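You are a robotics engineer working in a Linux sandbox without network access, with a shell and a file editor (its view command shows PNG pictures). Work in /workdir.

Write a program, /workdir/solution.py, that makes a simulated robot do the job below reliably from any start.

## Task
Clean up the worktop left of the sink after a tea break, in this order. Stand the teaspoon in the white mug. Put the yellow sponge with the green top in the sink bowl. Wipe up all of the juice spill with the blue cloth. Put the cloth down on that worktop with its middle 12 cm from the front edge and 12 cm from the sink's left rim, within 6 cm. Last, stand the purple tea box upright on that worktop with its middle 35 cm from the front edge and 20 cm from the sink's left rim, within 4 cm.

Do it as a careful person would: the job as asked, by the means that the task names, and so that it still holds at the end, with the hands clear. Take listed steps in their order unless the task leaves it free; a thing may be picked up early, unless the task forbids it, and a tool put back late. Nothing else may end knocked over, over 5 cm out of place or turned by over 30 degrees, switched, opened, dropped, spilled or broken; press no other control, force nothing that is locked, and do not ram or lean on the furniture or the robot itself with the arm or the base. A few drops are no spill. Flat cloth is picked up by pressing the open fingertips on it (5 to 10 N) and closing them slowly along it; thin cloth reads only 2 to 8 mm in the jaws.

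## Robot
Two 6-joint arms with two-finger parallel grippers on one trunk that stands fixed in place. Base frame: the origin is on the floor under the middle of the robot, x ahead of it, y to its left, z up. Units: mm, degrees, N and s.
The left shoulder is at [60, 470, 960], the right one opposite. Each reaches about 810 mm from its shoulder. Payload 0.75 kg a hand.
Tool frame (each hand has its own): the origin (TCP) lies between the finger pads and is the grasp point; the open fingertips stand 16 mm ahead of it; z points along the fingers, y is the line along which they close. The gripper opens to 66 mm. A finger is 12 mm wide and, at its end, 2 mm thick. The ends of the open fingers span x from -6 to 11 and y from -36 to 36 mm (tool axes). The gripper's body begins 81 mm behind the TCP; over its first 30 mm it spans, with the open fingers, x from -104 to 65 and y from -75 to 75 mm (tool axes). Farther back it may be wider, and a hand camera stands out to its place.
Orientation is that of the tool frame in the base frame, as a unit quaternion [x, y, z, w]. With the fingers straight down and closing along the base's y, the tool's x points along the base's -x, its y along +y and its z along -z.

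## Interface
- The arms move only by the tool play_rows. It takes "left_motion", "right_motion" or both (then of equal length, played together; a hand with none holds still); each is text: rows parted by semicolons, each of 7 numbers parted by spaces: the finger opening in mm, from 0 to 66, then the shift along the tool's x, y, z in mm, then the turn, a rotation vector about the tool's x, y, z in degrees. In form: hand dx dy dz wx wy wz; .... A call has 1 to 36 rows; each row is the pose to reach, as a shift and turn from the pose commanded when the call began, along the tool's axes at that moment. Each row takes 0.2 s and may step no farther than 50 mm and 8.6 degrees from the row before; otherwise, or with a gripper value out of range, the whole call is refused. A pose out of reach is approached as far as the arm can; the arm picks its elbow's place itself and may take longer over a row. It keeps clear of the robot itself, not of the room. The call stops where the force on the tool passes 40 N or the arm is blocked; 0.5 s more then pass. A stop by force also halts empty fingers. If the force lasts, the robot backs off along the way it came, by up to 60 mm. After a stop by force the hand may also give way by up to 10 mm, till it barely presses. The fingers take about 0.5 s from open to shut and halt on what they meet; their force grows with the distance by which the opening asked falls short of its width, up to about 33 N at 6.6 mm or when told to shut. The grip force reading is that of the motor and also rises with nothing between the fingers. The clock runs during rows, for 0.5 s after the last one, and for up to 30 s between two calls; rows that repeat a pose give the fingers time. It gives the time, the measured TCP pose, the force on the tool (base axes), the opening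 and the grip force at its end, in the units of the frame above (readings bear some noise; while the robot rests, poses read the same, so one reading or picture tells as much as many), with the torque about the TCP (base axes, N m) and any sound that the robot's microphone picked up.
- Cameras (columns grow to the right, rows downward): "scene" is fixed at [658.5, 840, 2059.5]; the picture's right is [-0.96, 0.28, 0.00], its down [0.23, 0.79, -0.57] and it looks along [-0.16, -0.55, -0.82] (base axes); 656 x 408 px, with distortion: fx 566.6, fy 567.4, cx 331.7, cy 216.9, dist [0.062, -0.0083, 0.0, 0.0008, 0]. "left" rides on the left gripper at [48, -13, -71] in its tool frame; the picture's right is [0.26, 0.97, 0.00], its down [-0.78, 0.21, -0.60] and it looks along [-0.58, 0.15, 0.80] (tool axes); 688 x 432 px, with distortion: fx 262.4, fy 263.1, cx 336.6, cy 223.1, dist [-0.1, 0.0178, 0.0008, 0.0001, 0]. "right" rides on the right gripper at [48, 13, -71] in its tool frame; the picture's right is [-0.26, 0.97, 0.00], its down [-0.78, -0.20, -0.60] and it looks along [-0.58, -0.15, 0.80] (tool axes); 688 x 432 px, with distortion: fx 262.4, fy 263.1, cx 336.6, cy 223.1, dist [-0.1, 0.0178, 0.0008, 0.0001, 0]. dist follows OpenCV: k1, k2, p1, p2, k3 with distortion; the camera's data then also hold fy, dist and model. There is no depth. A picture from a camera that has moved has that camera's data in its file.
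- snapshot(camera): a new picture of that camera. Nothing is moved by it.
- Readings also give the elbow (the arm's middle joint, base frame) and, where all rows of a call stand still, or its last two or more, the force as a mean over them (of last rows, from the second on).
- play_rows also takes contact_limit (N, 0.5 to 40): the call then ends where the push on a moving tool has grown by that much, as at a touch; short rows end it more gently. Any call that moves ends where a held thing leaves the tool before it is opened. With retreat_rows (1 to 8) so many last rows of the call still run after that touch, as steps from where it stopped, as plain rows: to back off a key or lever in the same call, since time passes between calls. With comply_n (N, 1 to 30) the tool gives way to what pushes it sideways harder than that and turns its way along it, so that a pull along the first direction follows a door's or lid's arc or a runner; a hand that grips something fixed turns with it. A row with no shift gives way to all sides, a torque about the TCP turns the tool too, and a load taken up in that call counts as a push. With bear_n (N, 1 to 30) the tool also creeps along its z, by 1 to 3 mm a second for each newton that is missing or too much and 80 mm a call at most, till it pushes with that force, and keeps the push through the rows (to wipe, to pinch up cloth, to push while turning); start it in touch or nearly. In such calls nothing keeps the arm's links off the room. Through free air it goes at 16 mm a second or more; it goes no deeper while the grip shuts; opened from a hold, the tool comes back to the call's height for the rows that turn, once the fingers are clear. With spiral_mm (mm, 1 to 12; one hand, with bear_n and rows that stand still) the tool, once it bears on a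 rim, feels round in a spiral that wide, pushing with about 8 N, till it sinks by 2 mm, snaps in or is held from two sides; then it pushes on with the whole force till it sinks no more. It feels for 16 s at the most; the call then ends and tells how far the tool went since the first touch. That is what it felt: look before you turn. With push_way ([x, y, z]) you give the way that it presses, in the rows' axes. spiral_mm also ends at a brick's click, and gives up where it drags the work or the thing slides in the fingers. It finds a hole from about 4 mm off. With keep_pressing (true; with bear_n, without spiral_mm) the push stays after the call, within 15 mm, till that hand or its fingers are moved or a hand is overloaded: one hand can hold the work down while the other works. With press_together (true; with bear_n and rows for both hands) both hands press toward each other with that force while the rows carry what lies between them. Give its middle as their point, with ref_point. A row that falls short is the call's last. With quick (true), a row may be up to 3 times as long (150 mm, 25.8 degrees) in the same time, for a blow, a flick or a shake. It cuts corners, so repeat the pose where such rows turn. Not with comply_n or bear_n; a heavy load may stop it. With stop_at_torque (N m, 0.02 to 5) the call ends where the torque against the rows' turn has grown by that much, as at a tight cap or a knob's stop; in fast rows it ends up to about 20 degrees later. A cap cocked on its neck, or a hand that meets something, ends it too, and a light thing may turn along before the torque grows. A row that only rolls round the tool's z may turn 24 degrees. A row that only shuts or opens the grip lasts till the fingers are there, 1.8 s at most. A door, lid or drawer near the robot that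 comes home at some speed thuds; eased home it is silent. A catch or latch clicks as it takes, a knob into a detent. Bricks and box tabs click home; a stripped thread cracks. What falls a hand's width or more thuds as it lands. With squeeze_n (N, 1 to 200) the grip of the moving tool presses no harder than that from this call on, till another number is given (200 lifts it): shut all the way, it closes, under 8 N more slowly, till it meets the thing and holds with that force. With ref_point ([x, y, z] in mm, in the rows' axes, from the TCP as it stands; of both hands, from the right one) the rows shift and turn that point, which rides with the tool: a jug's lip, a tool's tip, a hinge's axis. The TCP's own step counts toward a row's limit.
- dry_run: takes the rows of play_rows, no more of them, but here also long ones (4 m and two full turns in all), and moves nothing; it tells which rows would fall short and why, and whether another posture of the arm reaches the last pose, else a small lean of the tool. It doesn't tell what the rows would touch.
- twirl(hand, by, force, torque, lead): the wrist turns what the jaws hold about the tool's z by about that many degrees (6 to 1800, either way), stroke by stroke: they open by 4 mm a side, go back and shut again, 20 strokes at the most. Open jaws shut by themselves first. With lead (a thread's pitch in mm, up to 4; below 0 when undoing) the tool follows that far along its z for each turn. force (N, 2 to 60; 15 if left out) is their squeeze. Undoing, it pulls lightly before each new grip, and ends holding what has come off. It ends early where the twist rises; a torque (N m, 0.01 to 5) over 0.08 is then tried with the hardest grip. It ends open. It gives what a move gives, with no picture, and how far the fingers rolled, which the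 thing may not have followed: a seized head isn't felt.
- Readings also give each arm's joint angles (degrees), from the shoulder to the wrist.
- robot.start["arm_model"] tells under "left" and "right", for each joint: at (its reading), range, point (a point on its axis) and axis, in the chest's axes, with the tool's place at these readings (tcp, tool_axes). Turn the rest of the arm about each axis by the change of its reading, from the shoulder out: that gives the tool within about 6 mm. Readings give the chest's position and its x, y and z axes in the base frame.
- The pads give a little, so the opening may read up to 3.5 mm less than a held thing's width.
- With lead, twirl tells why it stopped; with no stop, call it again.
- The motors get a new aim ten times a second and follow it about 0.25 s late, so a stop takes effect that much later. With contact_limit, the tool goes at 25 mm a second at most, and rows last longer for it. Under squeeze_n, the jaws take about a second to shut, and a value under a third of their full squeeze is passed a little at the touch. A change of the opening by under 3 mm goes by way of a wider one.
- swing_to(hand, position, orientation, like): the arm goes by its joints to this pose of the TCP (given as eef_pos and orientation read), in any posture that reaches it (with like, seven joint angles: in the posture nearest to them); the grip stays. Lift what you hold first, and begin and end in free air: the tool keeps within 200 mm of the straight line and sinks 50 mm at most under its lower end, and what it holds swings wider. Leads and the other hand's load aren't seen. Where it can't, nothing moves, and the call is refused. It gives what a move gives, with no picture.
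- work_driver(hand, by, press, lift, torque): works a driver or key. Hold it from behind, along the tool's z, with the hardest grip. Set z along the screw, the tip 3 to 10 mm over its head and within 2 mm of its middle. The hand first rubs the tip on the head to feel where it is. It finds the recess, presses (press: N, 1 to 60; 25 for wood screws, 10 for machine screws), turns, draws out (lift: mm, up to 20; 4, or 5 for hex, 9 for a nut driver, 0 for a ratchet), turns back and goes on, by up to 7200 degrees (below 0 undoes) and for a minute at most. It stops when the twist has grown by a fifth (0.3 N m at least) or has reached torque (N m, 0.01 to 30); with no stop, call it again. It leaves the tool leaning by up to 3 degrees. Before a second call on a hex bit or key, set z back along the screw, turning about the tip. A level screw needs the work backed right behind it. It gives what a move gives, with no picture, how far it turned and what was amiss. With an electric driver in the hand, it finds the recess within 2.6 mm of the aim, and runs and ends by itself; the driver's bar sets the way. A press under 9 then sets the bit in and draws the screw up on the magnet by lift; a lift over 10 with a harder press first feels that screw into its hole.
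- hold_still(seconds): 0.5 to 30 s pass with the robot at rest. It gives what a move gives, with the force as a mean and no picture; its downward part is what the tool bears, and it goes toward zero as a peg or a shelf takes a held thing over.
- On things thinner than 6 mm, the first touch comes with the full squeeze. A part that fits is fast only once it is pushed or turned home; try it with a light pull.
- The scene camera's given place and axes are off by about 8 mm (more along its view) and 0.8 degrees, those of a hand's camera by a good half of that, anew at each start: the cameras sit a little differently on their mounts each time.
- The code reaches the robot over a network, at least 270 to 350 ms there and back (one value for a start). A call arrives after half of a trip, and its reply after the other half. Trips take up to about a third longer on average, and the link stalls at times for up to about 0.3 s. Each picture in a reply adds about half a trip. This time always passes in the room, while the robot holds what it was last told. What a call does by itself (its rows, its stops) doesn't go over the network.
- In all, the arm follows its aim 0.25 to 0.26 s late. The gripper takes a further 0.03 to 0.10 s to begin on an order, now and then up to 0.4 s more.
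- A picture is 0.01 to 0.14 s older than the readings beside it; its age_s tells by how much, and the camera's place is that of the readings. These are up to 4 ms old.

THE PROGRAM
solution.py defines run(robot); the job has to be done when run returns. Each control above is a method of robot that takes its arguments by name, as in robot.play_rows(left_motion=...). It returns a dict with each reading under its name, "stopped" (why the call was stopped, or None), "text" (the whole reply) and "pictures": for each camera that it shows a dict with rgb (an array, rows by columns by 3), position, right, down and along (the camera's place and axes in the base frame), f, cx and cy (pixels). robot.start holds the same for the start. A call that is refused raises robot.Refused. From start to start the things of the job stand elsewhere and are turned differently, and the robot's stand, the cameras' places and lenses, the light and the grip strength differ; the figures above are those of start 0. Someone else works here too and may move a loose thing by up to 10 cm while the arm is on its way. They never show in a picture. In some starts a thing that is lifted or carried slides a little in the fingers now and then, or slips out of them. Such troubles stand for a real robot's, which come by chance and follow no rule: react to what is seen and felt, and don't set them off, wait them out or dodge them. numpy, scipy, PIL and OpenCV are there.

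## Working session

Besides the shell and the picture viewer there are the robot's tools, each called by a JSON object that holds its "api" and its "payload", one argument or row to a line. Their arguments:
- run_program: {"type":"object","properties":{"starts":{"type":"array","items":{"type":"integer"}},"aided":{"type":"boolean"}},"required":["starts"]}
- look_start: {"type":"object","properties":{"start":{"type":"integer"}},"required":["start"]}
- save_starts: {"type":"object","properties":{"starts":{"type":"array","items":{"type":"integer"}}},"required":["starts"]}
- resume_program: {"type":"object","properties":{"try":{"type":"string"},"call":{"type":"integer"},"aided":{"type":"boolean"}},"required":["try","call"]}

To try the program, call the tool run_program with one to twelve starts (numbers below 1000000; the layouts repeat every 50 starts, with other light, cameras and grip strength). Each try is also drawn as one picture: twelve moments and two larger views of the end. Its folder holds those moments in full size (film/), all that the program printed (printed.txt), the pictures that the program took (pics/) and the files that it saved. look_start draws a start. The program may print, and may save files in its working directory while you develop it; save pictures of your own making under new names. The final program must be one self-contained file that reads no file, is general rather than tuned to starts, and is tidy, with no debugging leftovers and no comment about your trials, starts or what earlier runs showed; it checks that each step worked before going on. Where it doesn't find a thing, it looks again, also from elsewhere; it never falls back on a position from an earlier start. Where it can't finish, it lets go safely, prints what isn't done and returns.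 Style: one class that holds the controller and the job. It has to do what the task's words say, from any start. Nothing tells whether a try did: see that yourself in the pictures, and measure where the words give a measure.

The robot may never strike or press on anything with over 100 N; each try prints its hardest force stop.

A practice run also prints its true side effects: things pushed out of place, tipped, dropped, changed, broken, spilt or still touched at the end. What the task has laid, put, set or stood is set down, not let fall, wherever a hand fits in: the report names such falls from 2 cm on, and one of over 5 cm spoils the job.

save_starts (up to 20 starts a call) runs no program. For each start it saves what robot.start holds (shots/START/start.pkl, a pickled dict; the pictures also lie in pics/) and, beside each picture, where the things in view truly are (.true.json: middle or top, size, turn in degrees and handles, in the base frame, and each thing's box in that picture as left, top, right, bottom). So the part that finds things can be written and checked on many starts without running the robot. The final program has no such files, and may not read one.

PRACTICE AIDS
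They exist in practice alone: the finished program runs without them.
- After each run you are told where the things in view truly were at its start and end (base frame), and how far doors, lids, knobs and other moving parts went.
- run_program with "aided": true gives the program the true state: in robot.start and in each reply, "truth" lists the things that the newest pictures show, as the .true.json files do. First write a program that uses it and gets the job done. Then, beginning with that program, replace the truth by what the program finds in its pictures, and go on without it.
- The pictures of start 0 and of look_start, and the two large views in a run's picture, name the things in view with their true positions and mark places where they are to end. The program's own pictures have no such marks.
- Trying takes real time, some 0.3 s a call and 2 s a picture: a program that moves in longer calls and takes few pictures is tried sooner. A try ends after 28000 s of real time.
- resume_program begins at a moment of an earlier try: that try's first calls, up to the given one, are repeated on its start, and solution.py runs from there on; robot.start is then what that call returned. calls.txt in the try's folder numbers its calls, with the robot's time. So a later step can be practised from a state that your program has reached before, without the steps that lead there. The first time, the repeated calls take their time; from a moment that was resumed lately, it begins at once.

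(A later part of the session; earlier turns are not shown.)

```bash
cd /workdir && sed -n 480,900p core.py
```

```text
        radial = 1 + r2 * (k1 + r2 * (k2 + r2 * k3))
        u = view["f"] * (x * radial + 2 * p1 * x * y + p2 * (r2 + 2 * x * x)) + view["cx"]
        v = view.get("fy", view["f"]) * (y * radial + p1 * (r2 + 2 * y * y) + 2 * p2 * x * y) + view["cy"]
        return np.where((r2 < 9.0)[..., None], np.stack([u, v], -1), -1e4)

    @staticmethod
    def rays(view, pixels):
        """Unit rays of pixels, in the camera's axes."""
        lens = np.array([[view["f"], 0, view["cx"]], [0, view.get("fy", view["f"]), view["cy"]], [0, 0, 1]])
        flat = cv2.undistortPointsIter(np.asarray(pixels, float).reshape(-1, 1, 2), lens,
                                       np.array(view.get("dist", np.zeros(5)), float), None, None, (3, 50, 1e-6))
        rays = np.c_[flat.reshape(-1, 2), np.ones(len(flat))]
        return rays / np.linalg.norm(rays, axis=1, keepdims=True)

    # --------------------------------------------------------------- calibration

    def survey(self):
        """Looks at the worktop from several sides with either hand, and from other places at each new attempt."""
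        self.views, whims = [], np.random.default_rng(self.attempt)
        for hand in ("right", "left"):
            self.park(OTHER[hand])
            for stand in SURVEY[hand]:
                change = min(self.attempt, 2) * whims.uniform(-1, 1, 6) * [15, 20, 0, 10, 0, 0]
                x, y, z, heading, outward, sideways = stand + change
                bearing = self.bearing(hand, (x, y))
                turn = self.turn(sideways * self.heading(bearing)) @ self.attitude(heading, outward, bearing)
                self.travel(hand, self.lifted(hand, (x, y, z), turn, z), turn, step=40)
                self.views.append(self.look(hand))

    def find_fingers(self, hand):
        """A picture in which only the open fingers are dark; stores where they hide the view."""
        light = np.percentile([v["rgb"].max(2) for v in self.views if v["hand"] == hand], 80, axis=0)
        dark = ndimage.binary_opening(light < 0.42 * np.percentile(light, 80), iterations=2)
        labels = ndimage.label(dark)[0]
        self.fingers[hand] = ndimage.binary_dilation(dark & np.isin(labels, labels[-3]), iterations=5)
        return ndimage.gaussian_filter(light, 0.7)

    def match_views(self):
        """Pairs of views and their rays that show the same feature."""
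        sift, found = cv2.SIFT_create(0, 3, 0.008, 12), []
        for view in self.views:
            grey = (255 * (cv2.cvtColor(view["rgb"], cv2.COLOR_RGB2GRAY) / 255) ** 0.6).astype(np.uint8)
            keys = [k for k in sift.detect(grey, (~self.fingers[view["hand"]]).astype(np.uint8)) if k.size < 14]
            keys, marks = sift.compute(grey, keys)
            found.append((self.rays(view, np.array([k.pt for k in keys]) - 0.25),
                          np.sqrt(marks / marks.sum(1, keepdims=True))))
        pairs, rays = [], []
        for i, (rays_i, marks_i) in enumerate(found):
            for j, (rays_j, marks_j) in enumerate(found[:i]):
                distance = np.sqrt(np.maximum(2 - 2 * marks_i @ marks_j.T, 0))
                best, (first, second) = distance.argmin(1), np.partition(distance, 1, axis=1)[:, :2].T
                good = (first < 0.75 * second) & (distance.argmin(0)[best] == np.arange(len(best)))
                pairs += [(i, j)] * good.sum()
                rays.append(np.stack([rays_i[good], rays_j[best[good]]], 1))
        return np.array(pairs), np.concatenate(rays)

    def finger_outline(self, hand, light, reach):
        """Points on the fingers' edges, the pixels where they show and the edges' normals there."""
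        share = np.linspace(0, 1, 8)[:, None, None]
        points = (FINGER_EDGES[:, 0] + share * (FINGER_EDGES[:, 1] - FINGER_EDGES[:, 0])).reshape(-1, 3)
        along = np.tile(FINGER_EDGES[:, 1] - FINGER_EDGES[:, 0], (8, 1))
        points, along = np.r_[points, points * [1, -1, 1]], np.r_[along, along * [-1, 1, -1]]
        view, camera = self.robot.start["pictures"][hand], self.true_mount(hand, self.offset[hand])
        pixels = self.project(view, points, camera)
        normals = (self.project(view, points + 0.01 * along, camera) - pixels)[:, ::-1] * [-1, 1]
        normals /= np.linalg.norm(normals, axis=1, keepdims=True)
        steps = np.arange(-reach, reach, 0.1)
        lines = pixels[:, None] + steps[:, None] * normals[:, None]
        slope = np.gradient(ndimage.map_coordinates(light, [lines[..., 1], lines[..., 0]]), axis=1)
        return points, pixels + steps[slope.argmax(1), None] * normals, normals

    def calibrate(self):
        """Fits the joints' offsets and the cameras' mounts so that all views and the fingers agree."""
        light = {hand: self.find_fingers(hand) for hand in HANDS}
        pairs, rays = self.match_views()
        own = {hand: np.array([v["hand"] == hand for v in self.views]) for hand in HANDS}
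        motors = np.array([v["motors"] for v in self.views])
        spread = np.tile(OFFSET_SPREAD, 2)

        def mismatch(offsets):
            eyes, axes = np.zeros((len(motors), 3)), np.zeros((len(motors), 3, 3))
            for hand, offset in zip(HANDS, offsets.reshape(2, -1)):
                eyes[own[hand]], axes[own[hand]] = self.camera_pose(hand, motors[own[hand]], offset)
            sight = np.einsum("nkij,nkj->nki", axes[pairs], rays)
            normals = np.cross((eyes[pairs[:, 1]] - eyes[pairs[:, 0]])[:, None], sight)
            return self.views[0]["f"] * (normals[:, 0] * sight[:, 1]).sum(1) / np.linalg.norm(normals, axis=(1, 2))

        def errors(offsets, outlines, tolerance):
            parts = [mismatch(offsets)]
            for hand, offset, (points, pixels, normals) in zip(HANDS, offsets.reshape(2, -1), outlines):
                shown = self.project(self.robot.start["pictures"][hand], points, self.true_mount(hand, offset))
                parts.append(((shown - pixels) * normals).sum(1))
            misses = np.concatenate(parts) / tolerance
            return np.r_[tolerance * np.sign(misses) * np.sqrt(np.log1p(misses ** 2)), offsets / spread]

        offsets = np.zeros(len(spread))
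        for reach, tolerance in ((35, 6.0), (15, 2.0), (4, 0.7)):
            outlines = [self.finger_outline(hand, light[hand], reach) for hand in HANDS]
            offsets = least_squares(errors, offsets, x_scale=spread, max_nfev=30, args=(outlines, tolerance)).x
            self.offset = dict(zip(HANDS, offsets.reshape(2, -1)))
        if (np.abs(mismatch(offsets)) < 1.5).sum() < 150:
            self.offset = {hand: np.zeros(15) for hand in HANDS}
            raise Mishap("the views of the hand cameras do not agree")
        self.apply_offsets()

    def apply_offsets(self):
        for view in self.views:
            view["eye"], view["axes"] = self.camera_pose(view["hand"], view["motors"], self.offset[view["hand"]])
        self.attitudes = {hand: self.pose(hand)[1] for hand in HANDS}

    def level_arms(self):
        """Mends each arm's height, so that its views of the flat spill agree best at the height of the worktop."""
        heights = np.arange(-8.0, 9.0)
        for hand in HANDS:
            views, blurs = [view for view in self.views if view["hand"] == hand], []
            for height in heights:
                share = np.nan_to_num(self.share(views, [JUICE, BROWN], height))[self.soiled]
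                blurs.append((share * (1 - share)).sum() / (share.sum() + 1) + 1e-4 * height ** 2)
            self.offset[hand][14] -= heights[np.argmin(blurs)]
            note('level', hand, heights[np.argmin(blurs)])
        self.apply_offsets()

    # ---------------------------------------------------------------- perception

    def flat(self, view, picture, height=0.0):
        """What a picture shows of each cell of the grid, at a height over the worktop."""
        pixels = self.project(view, GRID + (self.top + height) * UP).astype(np.float32)
        return cv2.remap(picture.astype(np.float32), pixels, None, cv2.INTER_LINEAR)

    def outline(self, view, pieces, camera=None):
        """The pixels that convex pieces cover."""
        covered = np.zeros(view["rgb"].shape[:2], np.uint8)
        for piece in pieces:
            pixels = self.project(view, piece, camera)
            pixels = pixels[pixels[:, 0] > -5e3]
            if len(pixels) > 2:
                cv2.fillConvexPoly(covered, cv2.convexHull(np.int32(16 * pixels)), 1, shift=4)
        return covered

    @staticmethod
    def tints(view):
        """Brightness, redness and blueness of each pixel, as logarithms."""
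        red, green, blue = cv2.split(np.log(cv2.GaussianBlur(view["rgb"].astype(np.float32), (0, 0), 0.8) + 4))
        return np.dstack([green, red - green, blue - green])

    def learn_casts(self):
        """Takes the worktop's tint in each camera as its white."""
        middle = (np.abs(GRID[..., 0] - 560) < 180) & (np.abs(GRID[..., 1] - 300) < 300)
        for hand in HANDS:
            seen = np.concatenate([self.flat(v, self.tints(v))[middle] for v in self.views if v["hand"] == hand])
            self.cast[hand] = np.median(seen[seen[:, 0] > 4], axis=0)

    def colours(self, view):
        """What each pixel of a view shows."""
        if "colours" not in view:
            hand = view["hand"]
            light, red, blue = cv2.split(self.tints(view) - self.cast[hand])
            hue, strength = np.degrees(np.arctan2(blue, red)), np.hypot(red, blue)
            around = np.log(cv2.medianBlur(view["rgb"][..., 1].copy(), 25) + 4.0) - self.cast[hand][0]
            dark = cv2.morphologyEx(np.uint8((light < -1) & (strength < 0.2)), cv2.MORPH_OPEN, np.ones((17, 17)))
            finger = np.concatenate([np.linspace(*ends, 4) for ends in zip(FINGER, FINGER[1:])])
            finger = np.hstack([finger[1:], finger[:-1]]) + [0, view["opening"] / 2, 0]
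            dark |= self.outline(view, [*finger, *finger * [1, -1, 1]], self.true_mount(hand, self.offset[hand]))
            streak = (strength < 0.1) & (np.abs(light - around) > 0.15)
            colours = np.select(
                [cv2.dilate(dark, np.ones((7, 7))) > 0,
                 (strength > 0.28) & (hue > -148) & (hue < -122), (strength > 0.32) & (hue >= -122) & (hue < -66),
                 (strength > 0.36) & (hue >= -66) & (hue < -35), (strength > 0.2) & (hue >= -66) & (hue < -20),
                 (strength > 0.1) & (hue >= -20) & (hue < 85), (strength > 0.2) & (hue >= 85) & (hue < 140),
                 (red - blue > 0.06) & (hue > -85) & (hue < -20) | streak & (red - blue > 0.02),
                 streak, strength < 0.1],
                [HIDDEN, GREEN, YELLOW, JUICE, BROWN, PURPLE, BLUE, GREY, STREAK, BARE], HIDDEN).astype(np.uint8)
            # Juice blotches the cloth purple and brown.
            near_blue = cv2.GaussianBlur(np.float32(colours == BLUE), (0, 0), 14) > 0.04
            colours[near_blue & np.isin(colours, [PURPLE, BROWN, JUICE])] = BLUE
            view["colours"] = colours
        return view["colours"]

    def share(self, views, colours, height=0.0):
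        """For each cell, the share of the views that show it in these colours; NaN where none shows it."""
        shown = sum(self.flat(view, np.isin(self.colours(view), colours), height) for view in views)
        seen = sum(self.flat(view, self.colours(view) != HIDDEN, height) for view in views)
        return np.where(seen > 0.5, shown / np.maximum(seen, 0.5), np.nan)

    def find_worktop(self):
        """Finds the worktop's front edge and the corner that it makes with the line of the sink's left rim."""
        rise = seen = 0
        for view in self.views:
            light = self.flat(view, np.where(self.fingers[view["hand"]], np.nan, self.tints(view)[..., 0]))
            step = np.gradient(np.where(ndimage.binary_erosion(light > 1), light, np.nan), axis=0)
            rise, seen = rise + np.clip(np.nan_to_num(step), -0.1, 0.1), seen + np.isfinite(step)
        edge, slope, y = np.meshgrid(np.arange(200, 480.0), np.arange(-0.2, 0.2, 0.004), np.arange(-450, 600, 10.0))
        lines = self.read(rise / (seen + 2), np.stack([edge + slope * y, y], -1)).sum(-1)
        best = np.unravel_index(lines.argmax(), lines.shape)
        self.corner = np.array([edge[best][0], 0, self.top])
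        self.worktop = self.turn(-np.degrees(np.arctan(slope[best][0])) * UP)
        depths, lefts = np.mgrid[-40:680.0, -350:250.0]
        steel = self.read(np.nan_to_num(self.share(self.views, [GREY])), self.spot(depths, lefts))
        rim = np.convolve(steel[270:480].mean(0), np.repeat([-1, 1], 60), "valid")
        if rim.max() < 35:
            raise Mishap("the sink's left rim is not to be seen")
        self.corner = self.spot(0, lefts[0, rim.argmax() + 60])
        across = steel[:, max(rim.argmax() - 140, 0):max(rim.argmax() - 80, 1)].mean(1)
        self.sink = depths[np.convolve(across, np.repeat([1, -1], 60), "valid")[:250].argmax() + 60, 0]

    @staticmethod
    def read(cells, places):
        """The values of a map of the grid at places."""
        index = (places[..., :2] - GRID[0, 0, :2]) / CELL
        return ndimage.map_coordinates(cells, np.moveaxis(index, -1, 0), order=1)

    @staticmethod
    def largest(cells):
        """The largest connected patch of these cells."""
        labels = ndimage.label(cells)[0]
        return labels == 1 + np.argmax(np.bincount(labels.ravel(), minlength=2)[1:])

    def spot(self, depth, left, height=0.0):
        """The place that lies so far from the front edge, from the sink's left rim and over the worktop."""
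        return self.corner + np.stack(np.broadcast_arrays(depth, left, height), -1) @ self.worktop.T

    def depth(self, places):
        """How far places lie behind the worktop's front edge."""
        return (places - self.corner) @ self.worktop[:, 0]

    def placed(self, pieces, pose):
        """The pieces of a thing at a pose: the x, y and z of its foot and its heading."""
        turn = self.turn(pose[3] * UP)
        return [piece @ turn.T + pose[:3] for piece in pieces]

    def pieces(self, but=None):
        """The convex pieces of all that is known to be on the worktop."""
        pieces = [piece for name, pose in self.places.items() if name != but
                  for piece in self.placed(self.shapes[name][0][1], pose)]
        if self.cloth is not None and but != "cloth":
            rim = self.cloth[ConvexHull(self.cloth[:, :2]).vertices]
            pieces.append(np.r_[rim, rim + 35 * UP])
        return pieces

    def evidence(self, view, name):
        """For each layer of a thing: 1 where a pixel speaks for it, below 0 where it speaks against it."""
        colours = self.colours(view)
        unknown = cv2.dilate(self.outline(view, self.pieces(name)), np.ones((7, 7))) > 0
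        if "doubtful" not in view:
            tiles = [self.spot(depth + np.array([0, 0, 50, 50]), left + np.array([0, 50, 0, 50]))
                     for depth in range(0, 600, 50) for left in range(-495, 800, 50) if left > 0 or depth < 90]
            fringe = cv2.morphologyEx(np.uint8(np.isin(colours, [JUICE, YELLOW])), cv2.MORPH_OPEN, np.ones((7, 7)))
            plain = self.outline(view, tiles) > cv2.dilate(fringe, np.ones((15, 15)))
            view["doubtful"] = np.isin(colours, [GREY, STREAK]) & ~plain
        layers = []
        for own, _ in self.shapes[name]:
            weights = np.full(10, -0.4, np.float32)
            weights[[HIDDEN, BLUE, BARE, STREAK]], weights[own] = (0, 0, -1, -1), 1
            layers.append(np.where(unknown | view["doubtful"] & (GREY in own), 0, weights[colours]))
        return [cv2.GaussianBlur(layer, (0, 0), 1.2) for layer in layers]

    def guesses(self, name, views, proofs, level, region):
        """A few rough poses at which the footprint of a thing covers most of its colours."""
        pieces = self.shapes[name][0][1]
        height = max(piece[:, 2].max() for piece in pieces)
        heights = level - self.top + (np.array([0.15, 0.5, 0.95]) if height > 20 else np.array([0.9])) * height
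        maps = np.array([[self.flat(view, proof[0], z) for z in heights] for view, proof in zip(views, proofs)])
        evidence = (maps.sum(0) / (np.abs(maps).sum(0) + 0.5)).mean(0)
        for heading in range(0, 360, 10):
            footprint = np.zeros((71 * 4, 71 * 4), np.float32)
            for piece in self.placed(pieces, np.array([0, 0, 0, heading])):
                cv2.fillConvexPoly(footprint, cv2.convexHull(np.int32(piece[:, 1::-1] * 4 / CELL + 142)), 1)
            footprint = cv2.resize(footprint, (71, 71), interpolation=cv2.INTER_AREA)
            kernel = cv2.GaussianBlur(footprint, (0, 0), 0.8) - 0.9 * cv2.GaussianBlur(footprint, (0, 0), 4)
            match = np.where(region, cv2.filter2D(evidence, -1, kernel), -np.inf)
            yield np.array([*GRID[np.unravel_index(match.argmax(), match.shape)][:2], level, heading])

    def support(self, name, pose, views, proofs):
        """How much of a thing the views show at a pose, and how well that agrees with its colours (-1 to 1)."""
        pieces = self.placed(self.shapes[name][0][1], pose)[:1 if name == "mug" else None]
        points = np.concatenate([part * piece + (1 - part) * piece.mean(0) for piece in pieces for part in (0.3, 0.7)])
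        votes = np.array([ndimage.map_coordinates(proof[0], self.project(view, points).T[::-1], order=1)
                          for view, proof in zip(views, proofs)])
        return (np.abs(votes).max(0) > 0.05).mean(), votes.sum() / (np.abs(votes).sum() + 1)

    def locate(self, name, views, near=None):
        """The pose at which the outline of a thing fits the views; None if they do not show it well."""
        if near is None:
            level, region = self.top, np.abs(self.depth(GRID) - 240) < 250
        else:
            level, region = near[2], np.linalg.norm(GRID[..., :2] - near[:2], axis=2) < 150
        proofs = [self.evidence(view, name) for view in views]
        others = [ConvexHull(piece).equations for piece in self.pieces(name)]

        def merit(pose):
            free = self.clearance(np.concatenate(self.placed(self.shapes[name][0][1], pose)), others)
            return free > -6, self.fit(name, pose, views, proofs)

        pose = max(self.guesses(name, views, proofs, level, region), key=merit)
        views, proofs = zip(*sorted(zip(views, proofs), key=lambda pair: self.fit(name, pose, *zip(pair)))[-5:])
        pose = self.refine(name, pose, views, proofs)
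        pose = max((pose + [0, 0, 0, by] for by in range(0, 360, 2)), key=merit)
        pose = self.refine(name, pose, views, proofs)
        self.quality = shown, agreement = self.support(name, pose, views, proofs)
        return pose if shown > 0.6 and agreement > (0.45 if name == "spoon" else 0.65) else None

    def fit(self, name, pose, views, proofs):
        """The sum of the evidence within the outline of a thing."""
        total = 0.0
        for layer, (_, pieces) in enumerate(self.shapes[name]):
            pieces = self.placed(pieces, pose)
            for view, proof in zip(views, proofs):
                cover = self.outline(view, pieces)
                total += cv2.mean(proof[layer], cover)[0] * cv2.countNonZero(cover)
        return total

    def refine(self, name, pose, views, proofs):
        best = self.fit(name, pose, views, proofs)
        for size in (4, 2, 1, 0.5):
            while True:
                ways = np.r_[self.turn(pose[3] * UP).T[:2] @ np.eye(3, 4), [[0, 0, 0, 1]]]
                trials = pose + size * np.r_[ways, -ways]
                fits = [self.fit(name, trial, views, proofs) for trial in trials]
                if max(fits) <= best:
                    break
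                best, pose = max(fits), trials[np.argmax(fits)]
        return pose

    def find_cloth(self, views):
        """The places on the worktop that the cloth covers; None unless the views show nearly all of it."""
        blue = self.share(views, [BLUE], 12)
        cells = ndimage.binary_closing((blue > 0.5) & (GRID[..., 1] < 650), iterations=5)
        cells = self.largest(ndimage.binary_opening(ndimage.binary_fill_holes(cells), iterations=2))
        border = ndimage.binary_dilation(cells, iterations=2) & ~cells
        if cells.sum() * CELL ** 2 > 4000 and np.isnan(blue[border]).mean() < 0.25:
            return GRID[cells] + self.top * UP
        return None

    def find_juice(self, views):
        """Notes where juice is left. Once the spill is known, a pale smear counts too, and so does what is hidden."""
        stains = [JUICE, BROWN] if self.soiled is None else [JUICE, BROWN, GREY]
        covers = self.pieces() + [self.body(hand, [self.motors(hand)]) for hand in self.load]
        shown = seen = 0
        for view in views:
            colours = self.colours(view)
            cloth = cv2.morphologyEx(np.uint8(colours == BLUE), cv2.MORPH_CLOSE, np.ones((35, 35)))
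            free = (cv2.dilate(self.outline(view, covers) | cloth, np.ones((13, 13))) == 0) & (colours != HIDDEN)
            shown, seen = shown + self.flat(view, free & np.isin(colours, stains)), seen + self.flat(view, free)
        depth, left = np.moveaxis((GRID - self.corner) @ self.worktop[:, :2], -1, 0)
        cells = (shown > 0.6 * np.maximum(seen, 0.6)) & (depth > 15) & (depth < 490) & (left > 12) & (left < 600)
        if self.soiled is not None:
            self.spill = (cells | self.spill & (seen < 0.6)) & self.soiled
        elif self.largest(cells).sum() * CELL ** 2 > 400:
            self.soiled = ndimage.distance_transform_edt(~self.largest(cells)) * CELL < 70
            self.spill = cells & self.soiled
            self.level_arms()

    def fit_sponge(self, shape):
        """How well the look round agrees with the sponge lying in this way."""
        self.shapes["sponge"] = shape
        pose = self.locate("sponge", self.views)
        proofs = [self.evidence(view, "sponge") for view in self.views]
        return -np.inf if pose is None else self.fit("sponge", pose, self.views, proofs)

    def take_stock(self):
        """Looks round and finds everything that is still of concern."""
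        self.survey()
        if not self.cast:
            self.calibrate()
            self.learn_casts()
        if self.sink is None:
            self.find_worktop()
        self.places, self.cloth = {}, self.find_cloth(self.views)
        if self.attempt and "sponge" in self.wanted:
            self.shapes["sponge"] = max(THINGS["sponge"], SPONGE_ON_ITS_SIDE, key=self.fit_sponge)
        for name in self.wanted:
            pose = self.locate(name, self.views)
            if pose is not None:
                self.places[name] = pose
        self.find_juice(self.views)

    def where(self, name):
        if name not in self.places:
            raise Mishap(f"the {name} is not to be seen")
        return self.places[name]

    def glance(self, hand):
        """A new view; follows the things that it shows to have left their places."""
        view = self.look(hand)
        if hand in self.load:
            return view
        for name, pose in list(self.places.items()):
            shown, agreement = self.support(name, pose, [view], [self.evidence(view, name)])
            if name != "spoon" and shown > 0.5 and agreement < 0.3:
                pose = self.locate(name, [view], pose)
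                if pose is None:
                    raise Mishap(f"the {name} has left its place")
                self.places[name] = pose
        return view

    def behold(self, hand, place, turn, distance=130.0):
        """A view of a place from a distance along the fingers."""
        stand, obstacles = place - distance * turn[:, 2] + 15 * turn[:, 0], self.obstacles(hand)
        for height in stand[2] + np.arange(0, 160, 20):
            above = self.lifted(hand, stand, turn, height)
            if self.clearance(self.body(hand, [self.posture(hand, above, turn)]), obstacles) > 25:
                break
        self.travel(hand, above, turn)
        return self.glance(hand)

    def watch(self, place, stand):
        """A view of a place from the right hand, which stays clear of the left one."""
        heading = self.angle(place - stand)
        slope = np.degrees(np.arctan2(np.linalg.norm((place - stand)[:2]) + 80, stand[2] - place[2] + 15))
        turn = self.attitude(heading, min(slope - 12, 58))
        self.travel("right", self.lifted("right", stand, turn, stand[2]), turn)
        return self.glance("right")

    # ------------------------------------------------------------------ handling

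    def holds(self, hand):
        return hand in self.load and self.width(hand) > GRIPS[self.load[hand]["name"]].least

    def take(self, hand, name, points, home):
        """Notes what the shut fingers hold and where it came from."""
        place, turn = self.pose(hand)
```

```bash
cd /workdir && sed -n 900,1369p core.py
```

```text
        place, turn = self.pose(hand)
        self.load[hand] = dict(name=name, points=(points - place) @ turn, foot=(home[:3] - place) @ turn,
                               place=place, turn=turn, home=home)
        if not self.holds(hand):
            raise Mishap(f"the fingers have missed the {name}")
        self.places.pop(name, None)

    def let_go(self, hand, opening=66.0):
        self.load.pop(hand, None)
        self.grip(hand, opening, 2, squeeze_n=200)

    def grasps(self, hand, part):
        """Ways to grip a part, as (cost, turn, places)."""
        pose = self.where(GRIPS[part].thing)
        options, axis = [], self.heading(pose[3])
        if part == "spoon":
            insertions = {}
            for flip, lean in product((0, 180), range(-30, 41, 10)):
                bowl = FINGERTIP + 82 * axis @ self.attitude(pose[3] + flip, lean, pose[3])
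                insertions[flip, lean] = (self.plan_insertion(hand, bowl) or [70])[0]
            for (flip, lean), insertion in insertions.items():
                base = insertion - min(insertions.values())
                base += 0.1 * abs(lean - 10) + 0.01 * min(lean, 0) ** 2 + (0 if flip else 3)
                # Skewed fingers turn the spoon into line, but fingers that lean sideways may roll it onto its edge.
                for along, side, skew in product((86, 78), range(-18, 19, 6), range(-30, 31, 10)):
                    turn = self.turn(side * axis) @ self.attitude(pose[3] + flip + skew, lean, pose[3] + skew)
                    cost = base + 0.25 * side ** 2 + 0.03 * skew ** 2 + 0.6 * (86 - along)
                    options.append((cost, turn, pose[:3] - along * axis - turn @ FINGERTIP + 0.1 * abs(side) * UP))
        elif part == "spoon's bowl":
            for spin, lean, inward in product(range(-90, 91, 10), (15, 30, 40, 47), (0, 6)):
                heading = self.bearing(hand, pose) + spin
                turn, tip = self.attitude(heading, lean), pose[:3] - inward * self.heading(heading)
                options.append((22 + 0.03 * abs(spin) + 0.05 * lean + inward, turn, tip - turn @ LEANING_TIP))
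        elif part == "sponge":
            for flip, lean, along in product((0, 180), range(-40, 41, 5), (0, -12, 12)):
                turn = self.attitude(pose[3] + flip, lean)
                cost = 0.003 * lean ** 2 + 0.2 * abs(along)
                options.append((cost, turn, pose[:3] + along * axis + (5 + 0.05 * abs(lean)) * UP - turn @ FINGERTIP))
        else:
            for flip, lean in product((0, 180), range(20, 60, 4)):
                turn = self.attitude(pose[3] + flip, lean)
                options.append((0.04 * (lean - 48) ** 2, turn, pose[:3] + 67 * UP))
        return [(cost, turn, [place, place + (GRIPS[part].hover + 14) * UP]) for cost, turn, place in options]

    def plan_grasp(self, hand, part):
        grip = GRIPS[part]
        return self.choose(hand, self.grasps(hand, part), self.obstacles(hand, grip.thing), opening=grip.opening)

    def approach(self, hand, part):
        """Comes nearer to a part look by look, till the fingers are just over it; gives the place to grip it."""
        name, opening, hover, _, _ = GRIPS[part]

        def planned():
            grasp = self.plan_grasp(hand, part)
            if grasp is None:
                raise Mishap(f"the {hand} hand cannot get at the {part}")
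            return grasp[1:]

        for _ in range(4):
            before = self.where(name)
            middle = np.concatenate(self.placed(self.shapes[name][-1][1], before)).mean(0)
            turn = planned()[0]
            if name == "tea box":
                turn = self.attitude(self.angle(turn[:, 1]) - 90, 5)
            found = self.locate(name, [self.behold(hand, middle, turn, 115)], before)
            if found is None:
                found = self.locate(name, self.look_round(hand, middle), before)
            if found is None:
                raise Mishap(f"the {name} has left its place")
            self.places[name] = found
            if np.linalg.norm(found[:2] - before[:2]) > 25:
                continue
            turn, (place, above) = planned()
            self.opening[hand] = opening
            self.travel(hand, above, turn, 25, self.posture(hand, place, turn))
            self.settle(hand, place + hover * UP)
            view = self.glance(hand)
            proofs = [self.evidence(view, name)]
            closer = self.refine(name, found, [view], proofs)
            shift = self.placed([(place - found[:3]) @ self.turn(found[3] * UP)], closer)[0] - place
            agreement = self.support(name, closer, [view], proofs)[1]
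            note(name, 'found', found, 'closer', closer - found, agreement, 'shift', shift @ turn)
            stays = np.linalg.norm(shift) < 12 and abs(shift @ turn[:, 1]) < 5
            if stays and agreement > (0.1 if name == "spoon" else 0.5):
                return place + 0.5 * (shift @ turn[:, 1]) * turn[:, 1] * [1, 1, 0]
            self.rise(hand, 40)
            self.opening[hand] = 66.0
        raise Mishap(f"the {name} does not stay in its place")

    def straddle_box(self, hand, place):
        """The open fingers are barely wider than the box, so they feel their way past its rim."""
        grip, across = GRIPS["tea box"], self.attitudes[hand][:, 1]
        for aside in (0, -2.5, 2.5, -4.5, 4.5):
            above = place + (grip.hover - 3) * UP + aside * across
            if aside:
                self.rise(hand, above[2] + 14 - self.pose(hand)[0][2])
                self.settle(hand, above)
            self.press(hand, above, place[2])
            if self.pose(hand)[0][2] < place[2] + 7:
                self.grip(hand, 50.0, 4, squeeze_n=grip.squeeze)
                if self.width(hand) > grip.least:
                    return
                self.grip(hand, grip.opening)
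            note('box blocked', self.pose(hand)[0] - above, self.width(hand))
        raise Mishap("the fingers do not get past the rim of the tea box")

    def pick(self, hand, part):
        """Grips a part and lifts it a little."""
        place, grip, name = self.approach(hand, part), GRIPS[part], GRIPS[part].thing
        above = place + (grip.hover - 3) * UP
        self.move(hand, above, rest=1)
        if name == "spoon":
            # The spoon is flat, so the fingertips shut along the worktop.
            aim = self.press(hand, above, place[2] - 10)
            if aim is not None and part == "spoon":
                self.grip(hand, 15.0)
                self.move(hand, aim - 3 * UP, rest=1, pressing=True)
        elif name == "tea box":
            self.straddle_box(hand, place)
        else:
            self.move(hand, place, step=6, rest=1)
        self.grip(hand, 0.0, 6 if grip.squeeze < 8 else 2, squeeze_n=grip.squeeze)
        note(name, 'gripped', (self.pose(hand)[0] - place) @ self.attitudes[hand], self.width(hand))
        if name == "sponge":
            self.shapes[name] = SPONGE_ON_ITS_SIDE if self.width(hand) < 36 else THINGS[name]
        pose = self.where(name)
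        if part == "spoon":
            skew = (self.angle(self.attitudes[hand][:, 1]) - pose[3]) % 180 - 90
            tip = place + self.attitudes[hand] @ FINGERTIP
            pose = np.r_[tip + self.turn(skew * UP) @ (pose[:3] - tip), pose[3] + skew]
        self.take(hand, name, np.concatenate(self.placed(self.shapes[name][0][1], pose)), pose)
        self.rise(hand, 32, step=10)

    def look_round(self, hand, place):
        """Views of a place and its surroundings from three sides."""
        bearing = self.bearing(hand, place)
        return [self.behold(hand, place, self.attitude(bearing + by, 25, bearing), 200) for by in (-50, 0, 50)]

    def plan_release(self, hand, goal, slack, tilts=(0,), along=None):
        """The turn and place of the tool that leave the load at a goal, and the way out for the open fingers."""
        load, bearing = self.load[hand], self.bearing(hand, goal)
        hover, facing = (GRIPS[load["name"]].hover + 14) * UP, self.angle(load["turn"][:, 1]) - 90
        shifts = [0 * UP] + [part / 3 * self.heading(way) for way in range(0, 360, 30) for part in (1, 2, 3)]
        least_depth, options = min(self.depth(goal) - 1, 60), []
        for spin, tilt in product(range(-165, 166, 15), tilts):
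            turn = (self.turn(tilt * self.heading(bearing - 90)) @ self.turn((bearing + spin - facing) * UP)
                    @ load["turn"])
            cost = 0.02 * abs(spin) + 0.3 * abs(tilt)
            cost += 0 if along is None else 30 * np.sin(np.radians(bearing + spin - along)) ** 2
            # Fingertips that rise along the sponge catch on its top edge, so they leave past one of its ends.
            ways = {"sponge": [by * self.heading(bearing + spin) + 6 * UP for by in (-80, 80)],
                    "cloth": [10 * UP - 30 * turn[:, 2]]}.get(load["name"], [3 * UP])
            for shift, way in product(shifts, ways):
                foot = goal + slack * shift
                place = foot - turn @ load["foot"]
                if min(self.depth(foot), self.depth(foot + way)) > least_depth:
                    options.append((cost + 8 * np.linalg.norm(shift), turn,
                                    [place, place + way, place + way + hover, place + hover]))
        choice = self.choose(hand, options, self.obstacles(hand), 25, opening=66)
        if choice is None:
            raise Mishap(f"there is no room to set the {load['name']} down")
        _, turn, (place, beyond, _, _) = choice
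        note('release', choice[0], place, beyond - place)
        return turn, place, beyond - place

    def set_down(self, hand, goal, **choices):
        """Carries the load to a place, lowers it till it bears and takes the hand away; gives where it is left."""
        load = self.load[hand]
        turn, place, way_out = self.plan_release(hand, goal, **choices)
        self.travel(hand, place + 32 * UP, turn, 22, self.posture(hand, place, turn))
        self.move(hand, place + 21 * UP, step=8, rest=1)
        aim = self.press(hand, place + 21 * UP, place[2] - 12)
        if self.pose(hand)[0][2] > place[2] + 10:
            # A touch that comes this early may be no more than the joints' friction.
            self.press(hand, aim, place[2] - 12)
        note('set down', load['name'], place, aim, self.pose(hand)[0], self.width(hand))
        self.let_go(hand)
        self.move(hand, self.pose(hand)[0] + way_out, step=10)
        if load["name"] == "sponge":
            self.shed_sponge(hand, way_out * [1, 1, 0])
        else:
            self.rise(hand, 50, step=10)
        return np.r_[place + turn @ load["foot"], self.angle(turn[:, 1]) - 90]

    def shed_sponge(self, hand, way_out):
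        """Makes sure that the sponge does not cling to a fingertip, while it cannot yet fall far from it."""
        low, turn = self.pose(hand)[0], self.attitudes[hand]

        def clings(side):
            self.move(hand, low + 42 * UP + 12 * side * turn[:, 1], step=12, rest=1)
            view = self.look(hand)
            tip = self.project(view, FINGERTIP + [0, 33 * side, 0], self.true_mount(hand, self.offset[hand]))
            pixels = np.argwhere(np.isin(self.colours(view), [GREEN, YELLOW]))[:, ::-1]
            note('clings', side, (np.linalg.norm(pixels - tip, axis=1) < 18).sum())
            return (np.linalg.norm(pixels - tip, axis=1) < 18).sum() > 15

        for height in (16, 0, 20, 24, 0, 18, 22, 0, 26, 28):
            self.move(hand, low + 44 * UP, step=10)
            if not (clings(1) or clings(-1)):
                return
            self.move(hand, low + height * UP, step=12)
            if height:
                self.grip(hand, 34.0, 2)
                self.grip(hand, 66.0, 2)
            else:
                low, way_out = low - way_out, -way_out
                self.move(hand, low, step=10)
        raise Mishap("the sponge clings to the fingers")

    def put_back(self, hand):
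        """Sets the load down where it came from; the spoon, where its handle is in easy reach."""
        if not self.holds(hand):
            return
        load = self.load[hand]
        if load["name"] == "spoon":
            room = (self.placed([HAND_ON_SPOON], load["home"])[0] - load["place"]) @ load["turn"]
            load.update(points=np.r_[load["points"], room], foot=room[0])
            easy = self.model["left"]["point"][0] + 450 * self.heading(self.bearing("left", load["home"]))
            self.set_down(hand, np.r_[easy[:2], self.top], slack=105 if hand == "left" else 210)
        else:
            tilts = (0,) if load["name"] == "tea box" else (0, 10, -15, 20)
            self.set_down(hand, load["home"][:3], slack=40, tilts=tilts)

    def put_below(self, hand):
        if self.holds(hand):
            self.press(hand, self.pose(hand)[0], self.top - SINK_DEPTH)

    def withdraw(self, hand):
        self.let_go(hand)
        self.rise(hand, min(self.top + 170 - self.pose(hand)[0][2], 60))
        self.rise(hand, self.top + 170 - self.pose(hand)[0][2])

    def recover(self):
        """Puts back what the hands still hold, or else lowers it where it is, and raises them."""
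        self.state = self.robot.hold_still(seconds=2)
        for hand, remedy in product(HANDS, (self.put_back, self.put_below, self.withdraw)):
            self.succeeds(f"clear the {hand} hand", remedy, hand)

    def succeeds(self, words, action, *arguments):
        """Whether an action runs to its end; if not, says why."""
        try:
            action(*arguments)
        except (Mishap, self.robot.Refused) as error:
            print(f"{words}: {error}")
            return False
        return True

    # ----------------------------------------------------------------------- job

    def plan_insertion(self, hand, bowl):
        """How to hold a spoon whose bowl lies at this place of the tool frame, so that it stands on the mug's floor."""
        mug = self.where("mug")
        way = (bowl - [3, 0, 12]) * [1, 0, 1]
        end = bowl * [1, 0, 1] + 23 * way / np.linalg.norm(way)
        options = []
        for spin, slope, inward in product(range(-75, 76, 15), (66, 72, 78, 84), (8, 14)):
            heading, lean = self.bearing(hand, mug) + spin, slope - np.degrees(np.arctan2(way[2], abs(way[0])))
            turn = self.attitude(heading + (0 if way[0] > 0 else 180), lean, heading)
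            place = mug[:3] - inward * self.heading(heading) + 8 * UP - turn @ end
            if lean < 96:
                options.append((0.03 * abs(spin + 20) + 0.1 * abs(slope - 72), turn,
                                [place + height * UP for height in (0, 60, 120)]))
        choice = self.choose(hand, options, self.obstacles(hand, "spoon"), loaded=False, opening=GRIPS["spoon"].opening)
        return choice if choice and choice[0] < 45 else None

    def insert_spoon(self, hand):
        load = self.load[hand]
        for _ in range(3):
            mug, choice = self.where("mug"), self.plan_insertion(hand, load["foot"] + 7 * load["turn"][2])
            if choice is None:
                raise Mishap("the spoon has to be gripped anew to go into the mug")
            _, turn, (place, _, _) = choice
            note('insertion', choice[0])
            self.travel(hand, place + 120 * UP, turn, 30, self.posture(hand, place, turn))
            self.settle(hand, place + 105 * UP)
            self.watch(mug[:3] + 60 * UP, self.spot(190, 0, 210))
            if self.where("mug") is mug:
                break
        self.move(hand, place + 21 * UP, step=12, rest=1)
        aim = self.press(hand, place + 21 * UP, place[2] - 3, lag=3)
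        note('spoon down', aim, self.pose(hand)[0] - place)
        self.let_go(hand, 30.0)
        self.move(hand, self.pose(hand)[0] - 45 * turn[:, 2] + 10 * UP, step=15)
        self.opening[hand] = 66.0
        self.rise(hand, 60, step=25)

    def spoon_stands(self, hand):
        """Whether the spoon's handle shows over the mug's rim."""
        rim = self.where("mug")[:3] + 110 * UP
        bearing, views = self.bearing(hand, rim), self.look_round(hand, rim)
        views.append(self.behold(hand, rim + 70 * self.heading(bearing), self.attitude(bearing + 130, 45, bearing), 90))
        proofs = [self.evidence(view, "handle") for view in views]
        poses = [np.r_[self.where("mug")[:3], heading] for heading in range(0, 360, 3)]
        pose = self.refine("handle", max(poses, key=lambda p: self.fit("handle", p, views, proofs)), views, proofs)
        shown, agreement = self.support("handle", pose, views, proofs)
        note('handle', pose - poses[0], shown, agreement)
        return shown > 0.4 and agreement > 0.2 and np.linalg.norm(pose[:3] - poses[0][:3]) < 15

    def fetch_spoon(self):
        """While the spoon's handle is hard to get at, takes it by its bowl and lays it nearer."""
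        for _ in range(2):
            ways = [("left", "spoon"), ("left", "spoon's bowl"), ("right", "spoon's bowl")]
            hand, part = min(ways, key=lambda way: (self.plan_grasp(*way) or [np.inf])[0])
            if part == "spoon":
                return
            self.park(OTHER[hand])
            self.pick(hand, part)
            self.put_back(hand)
            self.take_stock()

    def stand_spoon(self):
        hand = "left"
        self.park("right")
        if "spoon" in self.places or not self.spoon_stands(hand):
            self.fetch_spoon()
            self.pick(hand, "spoon")
            if not 4 < self.width(hand) < 12:
                raise Mishap("the spoon has turned in the fingers")
            self.insert_spoon(hand)
            self.park("right")
            if not self.spoon_stands(hand):
                raise Mishap("the spoon is not to be seen in the mug")
        self.places.pop("spoon", None)
        self.wanted.remove("spoon")

    def sponge_lies_at(self, goal):
        """Whether the sponge shows about this place on the floor of the sink bowl."""
        view = self.behold("right", goal, self.attitude(self.bearing("right", goal), 20), 230)
        shown = self.share([view], [GREEN, YELLOW], goal[2] + 20 - self.top) > 0.5
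        area = (shown & (np.linalg.norm(GRID[..., :2] - goal[:2], axis=2) < 150)).sum() * CELL ** 2
        note('sponge area', area)
        return 1500 < area < 14000

    def sink_sponge(self):
        goal = self.spot(self.sink + 155, -160, -SINK_DEPTH)
        if "sponge" in self.places or not self.sponge_lies_at(goal):
            if self.plan_grasp("right", "sponge") is None:
                self.park("right")
                self.pick("left", "sponge")
                between = self.spot(80, 0) * [1, 0, 1] + [0, 50, 0]
                self.places["sponge"] = self.set_down("left", between, slack=50, along=self.bearing("right", between))
            self.park("left")
            self.pick("right", "sponge")
            self.set_down("right", goal, tilts=(0, 6, 12, 18), slack=30)
            if not self.sponge_lies_at(goal):
                raise Mishap("the sponge is not to be seen in the sink")
        self.wanted.remove("sponge")

    def pinch_cloth(self, hand):
        """Presses the open fingertips on the cloth's middle, closes them along it and lifts it."""
        for _ in range(3):
            if self.cloth is None:
                raise Mishap("the cloth is not to be seen")
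            middle = self.cloth.mean(0)
            bearing = self.bearing(hand, middle)
            view = self.behold(hand, middle + 30 * self.heading(bearing), self.attitude(bearing, 40), 170)
            self.cloth = self.find_cloth([view])
            if self.cloth is None:
                self.cloth = self.find_cloth([view] + self.look_round(hand, middle))
            if self.cloth is not None and np.linalg.norm(self.cloth.mean(0) - middle) < 20:
                break
        else:
            raise Mishap("the cloth does not stay in its place")
        options = []
        for inward, spin in product(range(0, 71, 10), (-5, -20, 10, -40, 30)):
            turn = self.attitude(bearing + spin, 45)
            place = middle - inward * self.heading(bearing) + 8 * UP - turn @ LEANING_TIP
            options.append((0.15 * inward + 0.1 * abs(spin), turn, [place, place + 30 * UP]))
        choice = self.choose(hand, options, self.obstacles(hand, "cloth"), opening=66)
        if choice is None:
            raise Mishap(f"the {hand} hand cannot get at the cloth")
        _, turn, (place, above) = choice
        self.travel(hand, above, turn, 25, self.posture(hand, place, turn))
        self.move(hand, place + 10 * UP, step=8, rest=1)
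        aim = self.press(hand, place + 10 * UP, place[2] - 20, lag=13)
        note('cloth', middle, place, aim, self.pose(hand)[0])
        for opening in (55.0, 44.0, 33.0, 22.0, 11.0, 0.0):
            self.grip(hand, opening, squeeze_n=200)
        note('cloth width', self.width(hand))
        self.take(hand, "cloth", 0.85 * self.cloth[::9] + 0.15 * middle, middle)
        self.cloth, self.load[hand]["home"] = None, self.spot(*CLOTH_GOAL)
        self.rise(hand, 55)

    def plan_strokes(self, hand, spill):
        """The turn of the hand and the corners of a path to and fro over these places."""
        middle, options = spill.mean(0), []
        for spin, lean, margin, inward in product(range(-60, 61, 15), (47, 41), (35, 20, 5), (0, 10, 20, 30)):
            heading = self.bearing(hand, middle) + spin
            turn, axes = self.attitude(heading, lean), self.turn(heading * UP)
            (near, right, _), (far, left, _) = np.percentile((spill - middle) @ axes, (0, 100), axis=0)
            lanes = (near + far) / 2 + np.repeat([0, -0.3, 0.3, 0], 2) * max(far - near, 60)
            ends = np.tile([right - margin, left + margin, left + margin, right - margin], 2)
            tips = np.c_[np.minimum(lanes, lanes.max() - inward), ends, np.full(8, 15)]
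            cost = 0.05 * abs(spin) + 0.3 * (47 - lean) + 0.3 * (35 - margin) + 0.3 * inward
            options.append((cost, turn, middle + tips @ axes.T - turn @ LEANING_TIP))
        choice = self.choose(hand, options, self.obstacles(hand))
        if choice is None:
            raise Mishap("the cloth cannot get at the spill")
        return choice[1:]

    def wipe_spill(self):
        hand = "left"
        if self.spill is None:
            raise Mishap("the spill is not to be seen")
        for lag in (11, 14, 14, 16, 16, 16):
            if self.spill.sum() < 2:
                return
            self.park("right")
            if hand not in self.load:
                self.pinch_cloth(hand)
            spill = GRID[self.spill] + self.top * UP
            turn, places = self.plan_strokes(hand, spill)
            self.travel(hand, self.lifted(hand, places[0], turn, places[0][2] + 40), turn, step=25)
            self.move(hand, places[0] + 12 * UP, step=10, rest=1)
            aim = self.press(hand, places[0] + 12 * UP, places[0][2] - 25, lag)
            if aim is None:
                raise Mishap("the cloth does not meet the worktop")
            note('wipe', aim - places[0], self.pose(hand)[0])
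            for place in places[1:]:
                self.move(hand, place + aim - places[0], step=12, pressing=True)
            self.rise(hand, 50)
            self.travel(hand, self.pose(hand)[0] - 170 * self.heading(self.bearing(hand, aim)) + 110 * UP, turn, 25)
            stands = self.spot(120, -70, 220), self.spot(250, -80, 190)
            self.find_juice([self.watch(spill.mean(0), stand) for stand in stands])
            note('juice left', self.spill.sum())
        if self.spill.sum() >= 2:
            raise Mishap("some juice is left")

    def lay_cloth(self):
        hand, goal = "left", self.spot(*CLOTH_GOAL)
        self.park("right")
        if hand not in self.load:
            self.pinch_cloth(hand)
        self.set_down(hand, goal, tilts=(0, -15, -30), slack=30)
        self.cloth = self.find_cloth(self.look_round(hand, goal))
        note('cloth at', self.cloth is None or self.cloth.mean(0) - goal)
        if self.cloth is None or np.linalg.norm(self.cloth.mean(0) - goal) > 45:
            raise Mishap("the cloth does not lie at its place")

    def stand_box(self):
        hand, goal = "left", self.spot(*BOX_GOAL)
        self.pick(hand, "tea box")
        self.set_down(hand, goal, slack=16)
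        view = self.behold(hand, goal + 77 * UP, self.attitude(self.bearing(hand, goal), 40))
        pose = self.locate("tea box", [view], np.r_[goal, 0])
        note('box at', pose, goal)
        if pose is None or np.linalg.norm(pose[:3] - goal) > 28:
            raise Mishap("the tea box does not stand at its place")
        self.places["tea box"] = pose

    def run(self):
        steps = {"stand the teaspoon in the mug": self.stand_spoon, "put the sponge in the sink": self.sink_sponge,
                 "wipe up the juice": self.wipe_spill, "put the cloth down": self.lay_cloth,
                 "stand the tea box at its place": self.stand_box}
        undone, known = [], False
        for words, step in steps.items():
            for self.attempt in range(ATTEMPTS):
                known = (known or self.succeeds("look round", self.take_stock)) and self.succeeds(words, step)
                if known:
                    break
                self.recover()
            else:
                undone.append(words)
        for hand in HANDS:
            self.succeeds(f"clear the {hand} hand", self.park, hand)
        print("Not done: " + "; ".join(undone) if undone else "The job is done.")


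def run(robot):
    TeaBreakCleaner(robot).run()
```

```bash
cd /workdir && cat dev/tail.py dev/e_fetch.py dev/mk.sh dev/nt.sh dev/ed.py; ls runs/024_start168; cat runs/024_start168/printed.txt
```

```text
import pickle, time, traceback
np.set_printoptions(precision=1,suppress=True,linewidth=200)
NOTES=[]
def note(*a):
    NOTES.append(str(len(LOG)-1)+' '+' '.join('%.2f'%x if isinstance(x,(float,np.floating)) else str(x) for x in a))
class Logged:
    def __init__(s,robot):
        global LOG
        s.r=robot; s.start=robot.start; s.Refused=robot.Refused; LOG=s.log=[('start',{},robot.start)]; s.truth={}; s.take(robot.start)
    def take(s,r):
        for t in r.get('truth') or []: s.truth[t['name']]=t
    def __getattr__(s,n):
        f=getattr(s.r,n)
        def g(**k):
            r=f(**k); s.log.append((n,k,r)); s.take(r)
            if n!='snapshot':
                extra=[l[:200] for l in r['text'].split('\n') if not l.startswith(('time_s','left_','right_','chest')) and 'joints allow' not in l]
                if extra: note('t',r['time_s'],extra)
            return r
        return g
def run(robot):
    r=Logged(robot); c=TeaBreakCleaner(r)
    try: experiment(c,r) if 'experiment' in globals() else c.run()
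    except Exception: note(traceback.format_exc()); print('CRASH',traceback.format_exc()[-300:])
    finally:
        pickle.dump(r.log,open('log.pkl','wb')); open('notes.txt','w').write('\n'.join(NOTES)+'\n')
        pickle.dump({k:v for k,v in c.__dict__.items() if k not in('robot','views','state') and not callable(v)},open('ctl.pkl','wb'))

def experiment(c,r):
    c.take_stock(); c.park('right'); g=np.random.default_rng(int(c.corner[0]*1000)); g0=c.grasps; O=[]
    for k in range(4):
        try:
            lean=[15,47,30,40][k]
            c.grasps=lambda h,p:[(a+g.uniform(0,4)+(abs(np.degrees(np.arccos(-t[2,2]))-lean)>2)*20,t,x) for a,t,x in g0(h,p)]
            c.pick('left',"spoon's bowl"); L=c.load['left']; t=r.truth['teaspoon']; f0=L['foot'].copy()
            o='ln%.0f sk%.0f w%.0f tilt%s z%s'%(np.degrees(np.arccos(-L['turn'][2,2])),(c.angle(L['turn'][:,1])-L['home'][3])%180-90,c.width('left'),t['tilt'],t['foot_top_z'])
            c.put_back('left'); p,R=c.pose('left'); want=np.r_[(p+R@f0)[:2],850,L['home'][3]+c.angle((R@L['turn'].T)[:,0])]
            got=c.locate('spoon',c.look_round('left',want[:3]),want); print(o,None if got is None else ((got-want+180)%360-180).round(),r.truth['teaspoon']['tilt'])
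            if got is None: raise Mishap('lost')
            c.places['spoon']=got
        except Mishap as e: print(e); c.recover(); c.take_stock()
    c.grasps=g0; n=len(NOTES); bad=0
    for k in range(14):
        try:
            c.travel('left',np.array([430,200,1080.])+g.uniform(-30,30,3),c.attitude(g.uniform(-60,30),10),30)
            c.travel('left',np.array([470,300,1090.])+g.uniform(-30,30,3),c.attitude(g.uniform(-50,-10),80),30)
        except (Mishap,r.Refused) as e: print(e); c.recover()
    print('short',sum('out of reach' in l for l in NOTES[n:]))
#!/bin/sh
cd /workdir; cat core.py dev/tail.py $1 > solution.py; python3 -c "import solution"
#!/bin/sh
for r in "$@"; do echo "== $r"; grep -v "head pan\|stops so far" /workdir/runs/$r/notes.txt | cut -c1-190; done
s=open('/workdir/core.py').read()
def rep(a,b,n=1):
    global s
    assert s.count(a)>=1,('missing',a)
    assert n==0 or s.count(a)==n,('count',s.count(a),a)
    s=s.replace(a,b)
def between(a,b,new):
    global s
    i=s.index(a); j=s.index(b,i) if b else len(s); s=s[:i]+new+s[j:]
def save(): open('/workdir/core.py','w').write(s)
calls.txt
ctl.pkl
film
film.png
log.pkl
notes.txt
pics
printed.txt
solution.py
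the spoon has left the fingers
the left arm was stopped: stopped in row 5 (left hand): the held thing left the tool; the commanded pose is now the measured one
the spoon does not stay in its place
the spoon does not stay in its place
short 1
```

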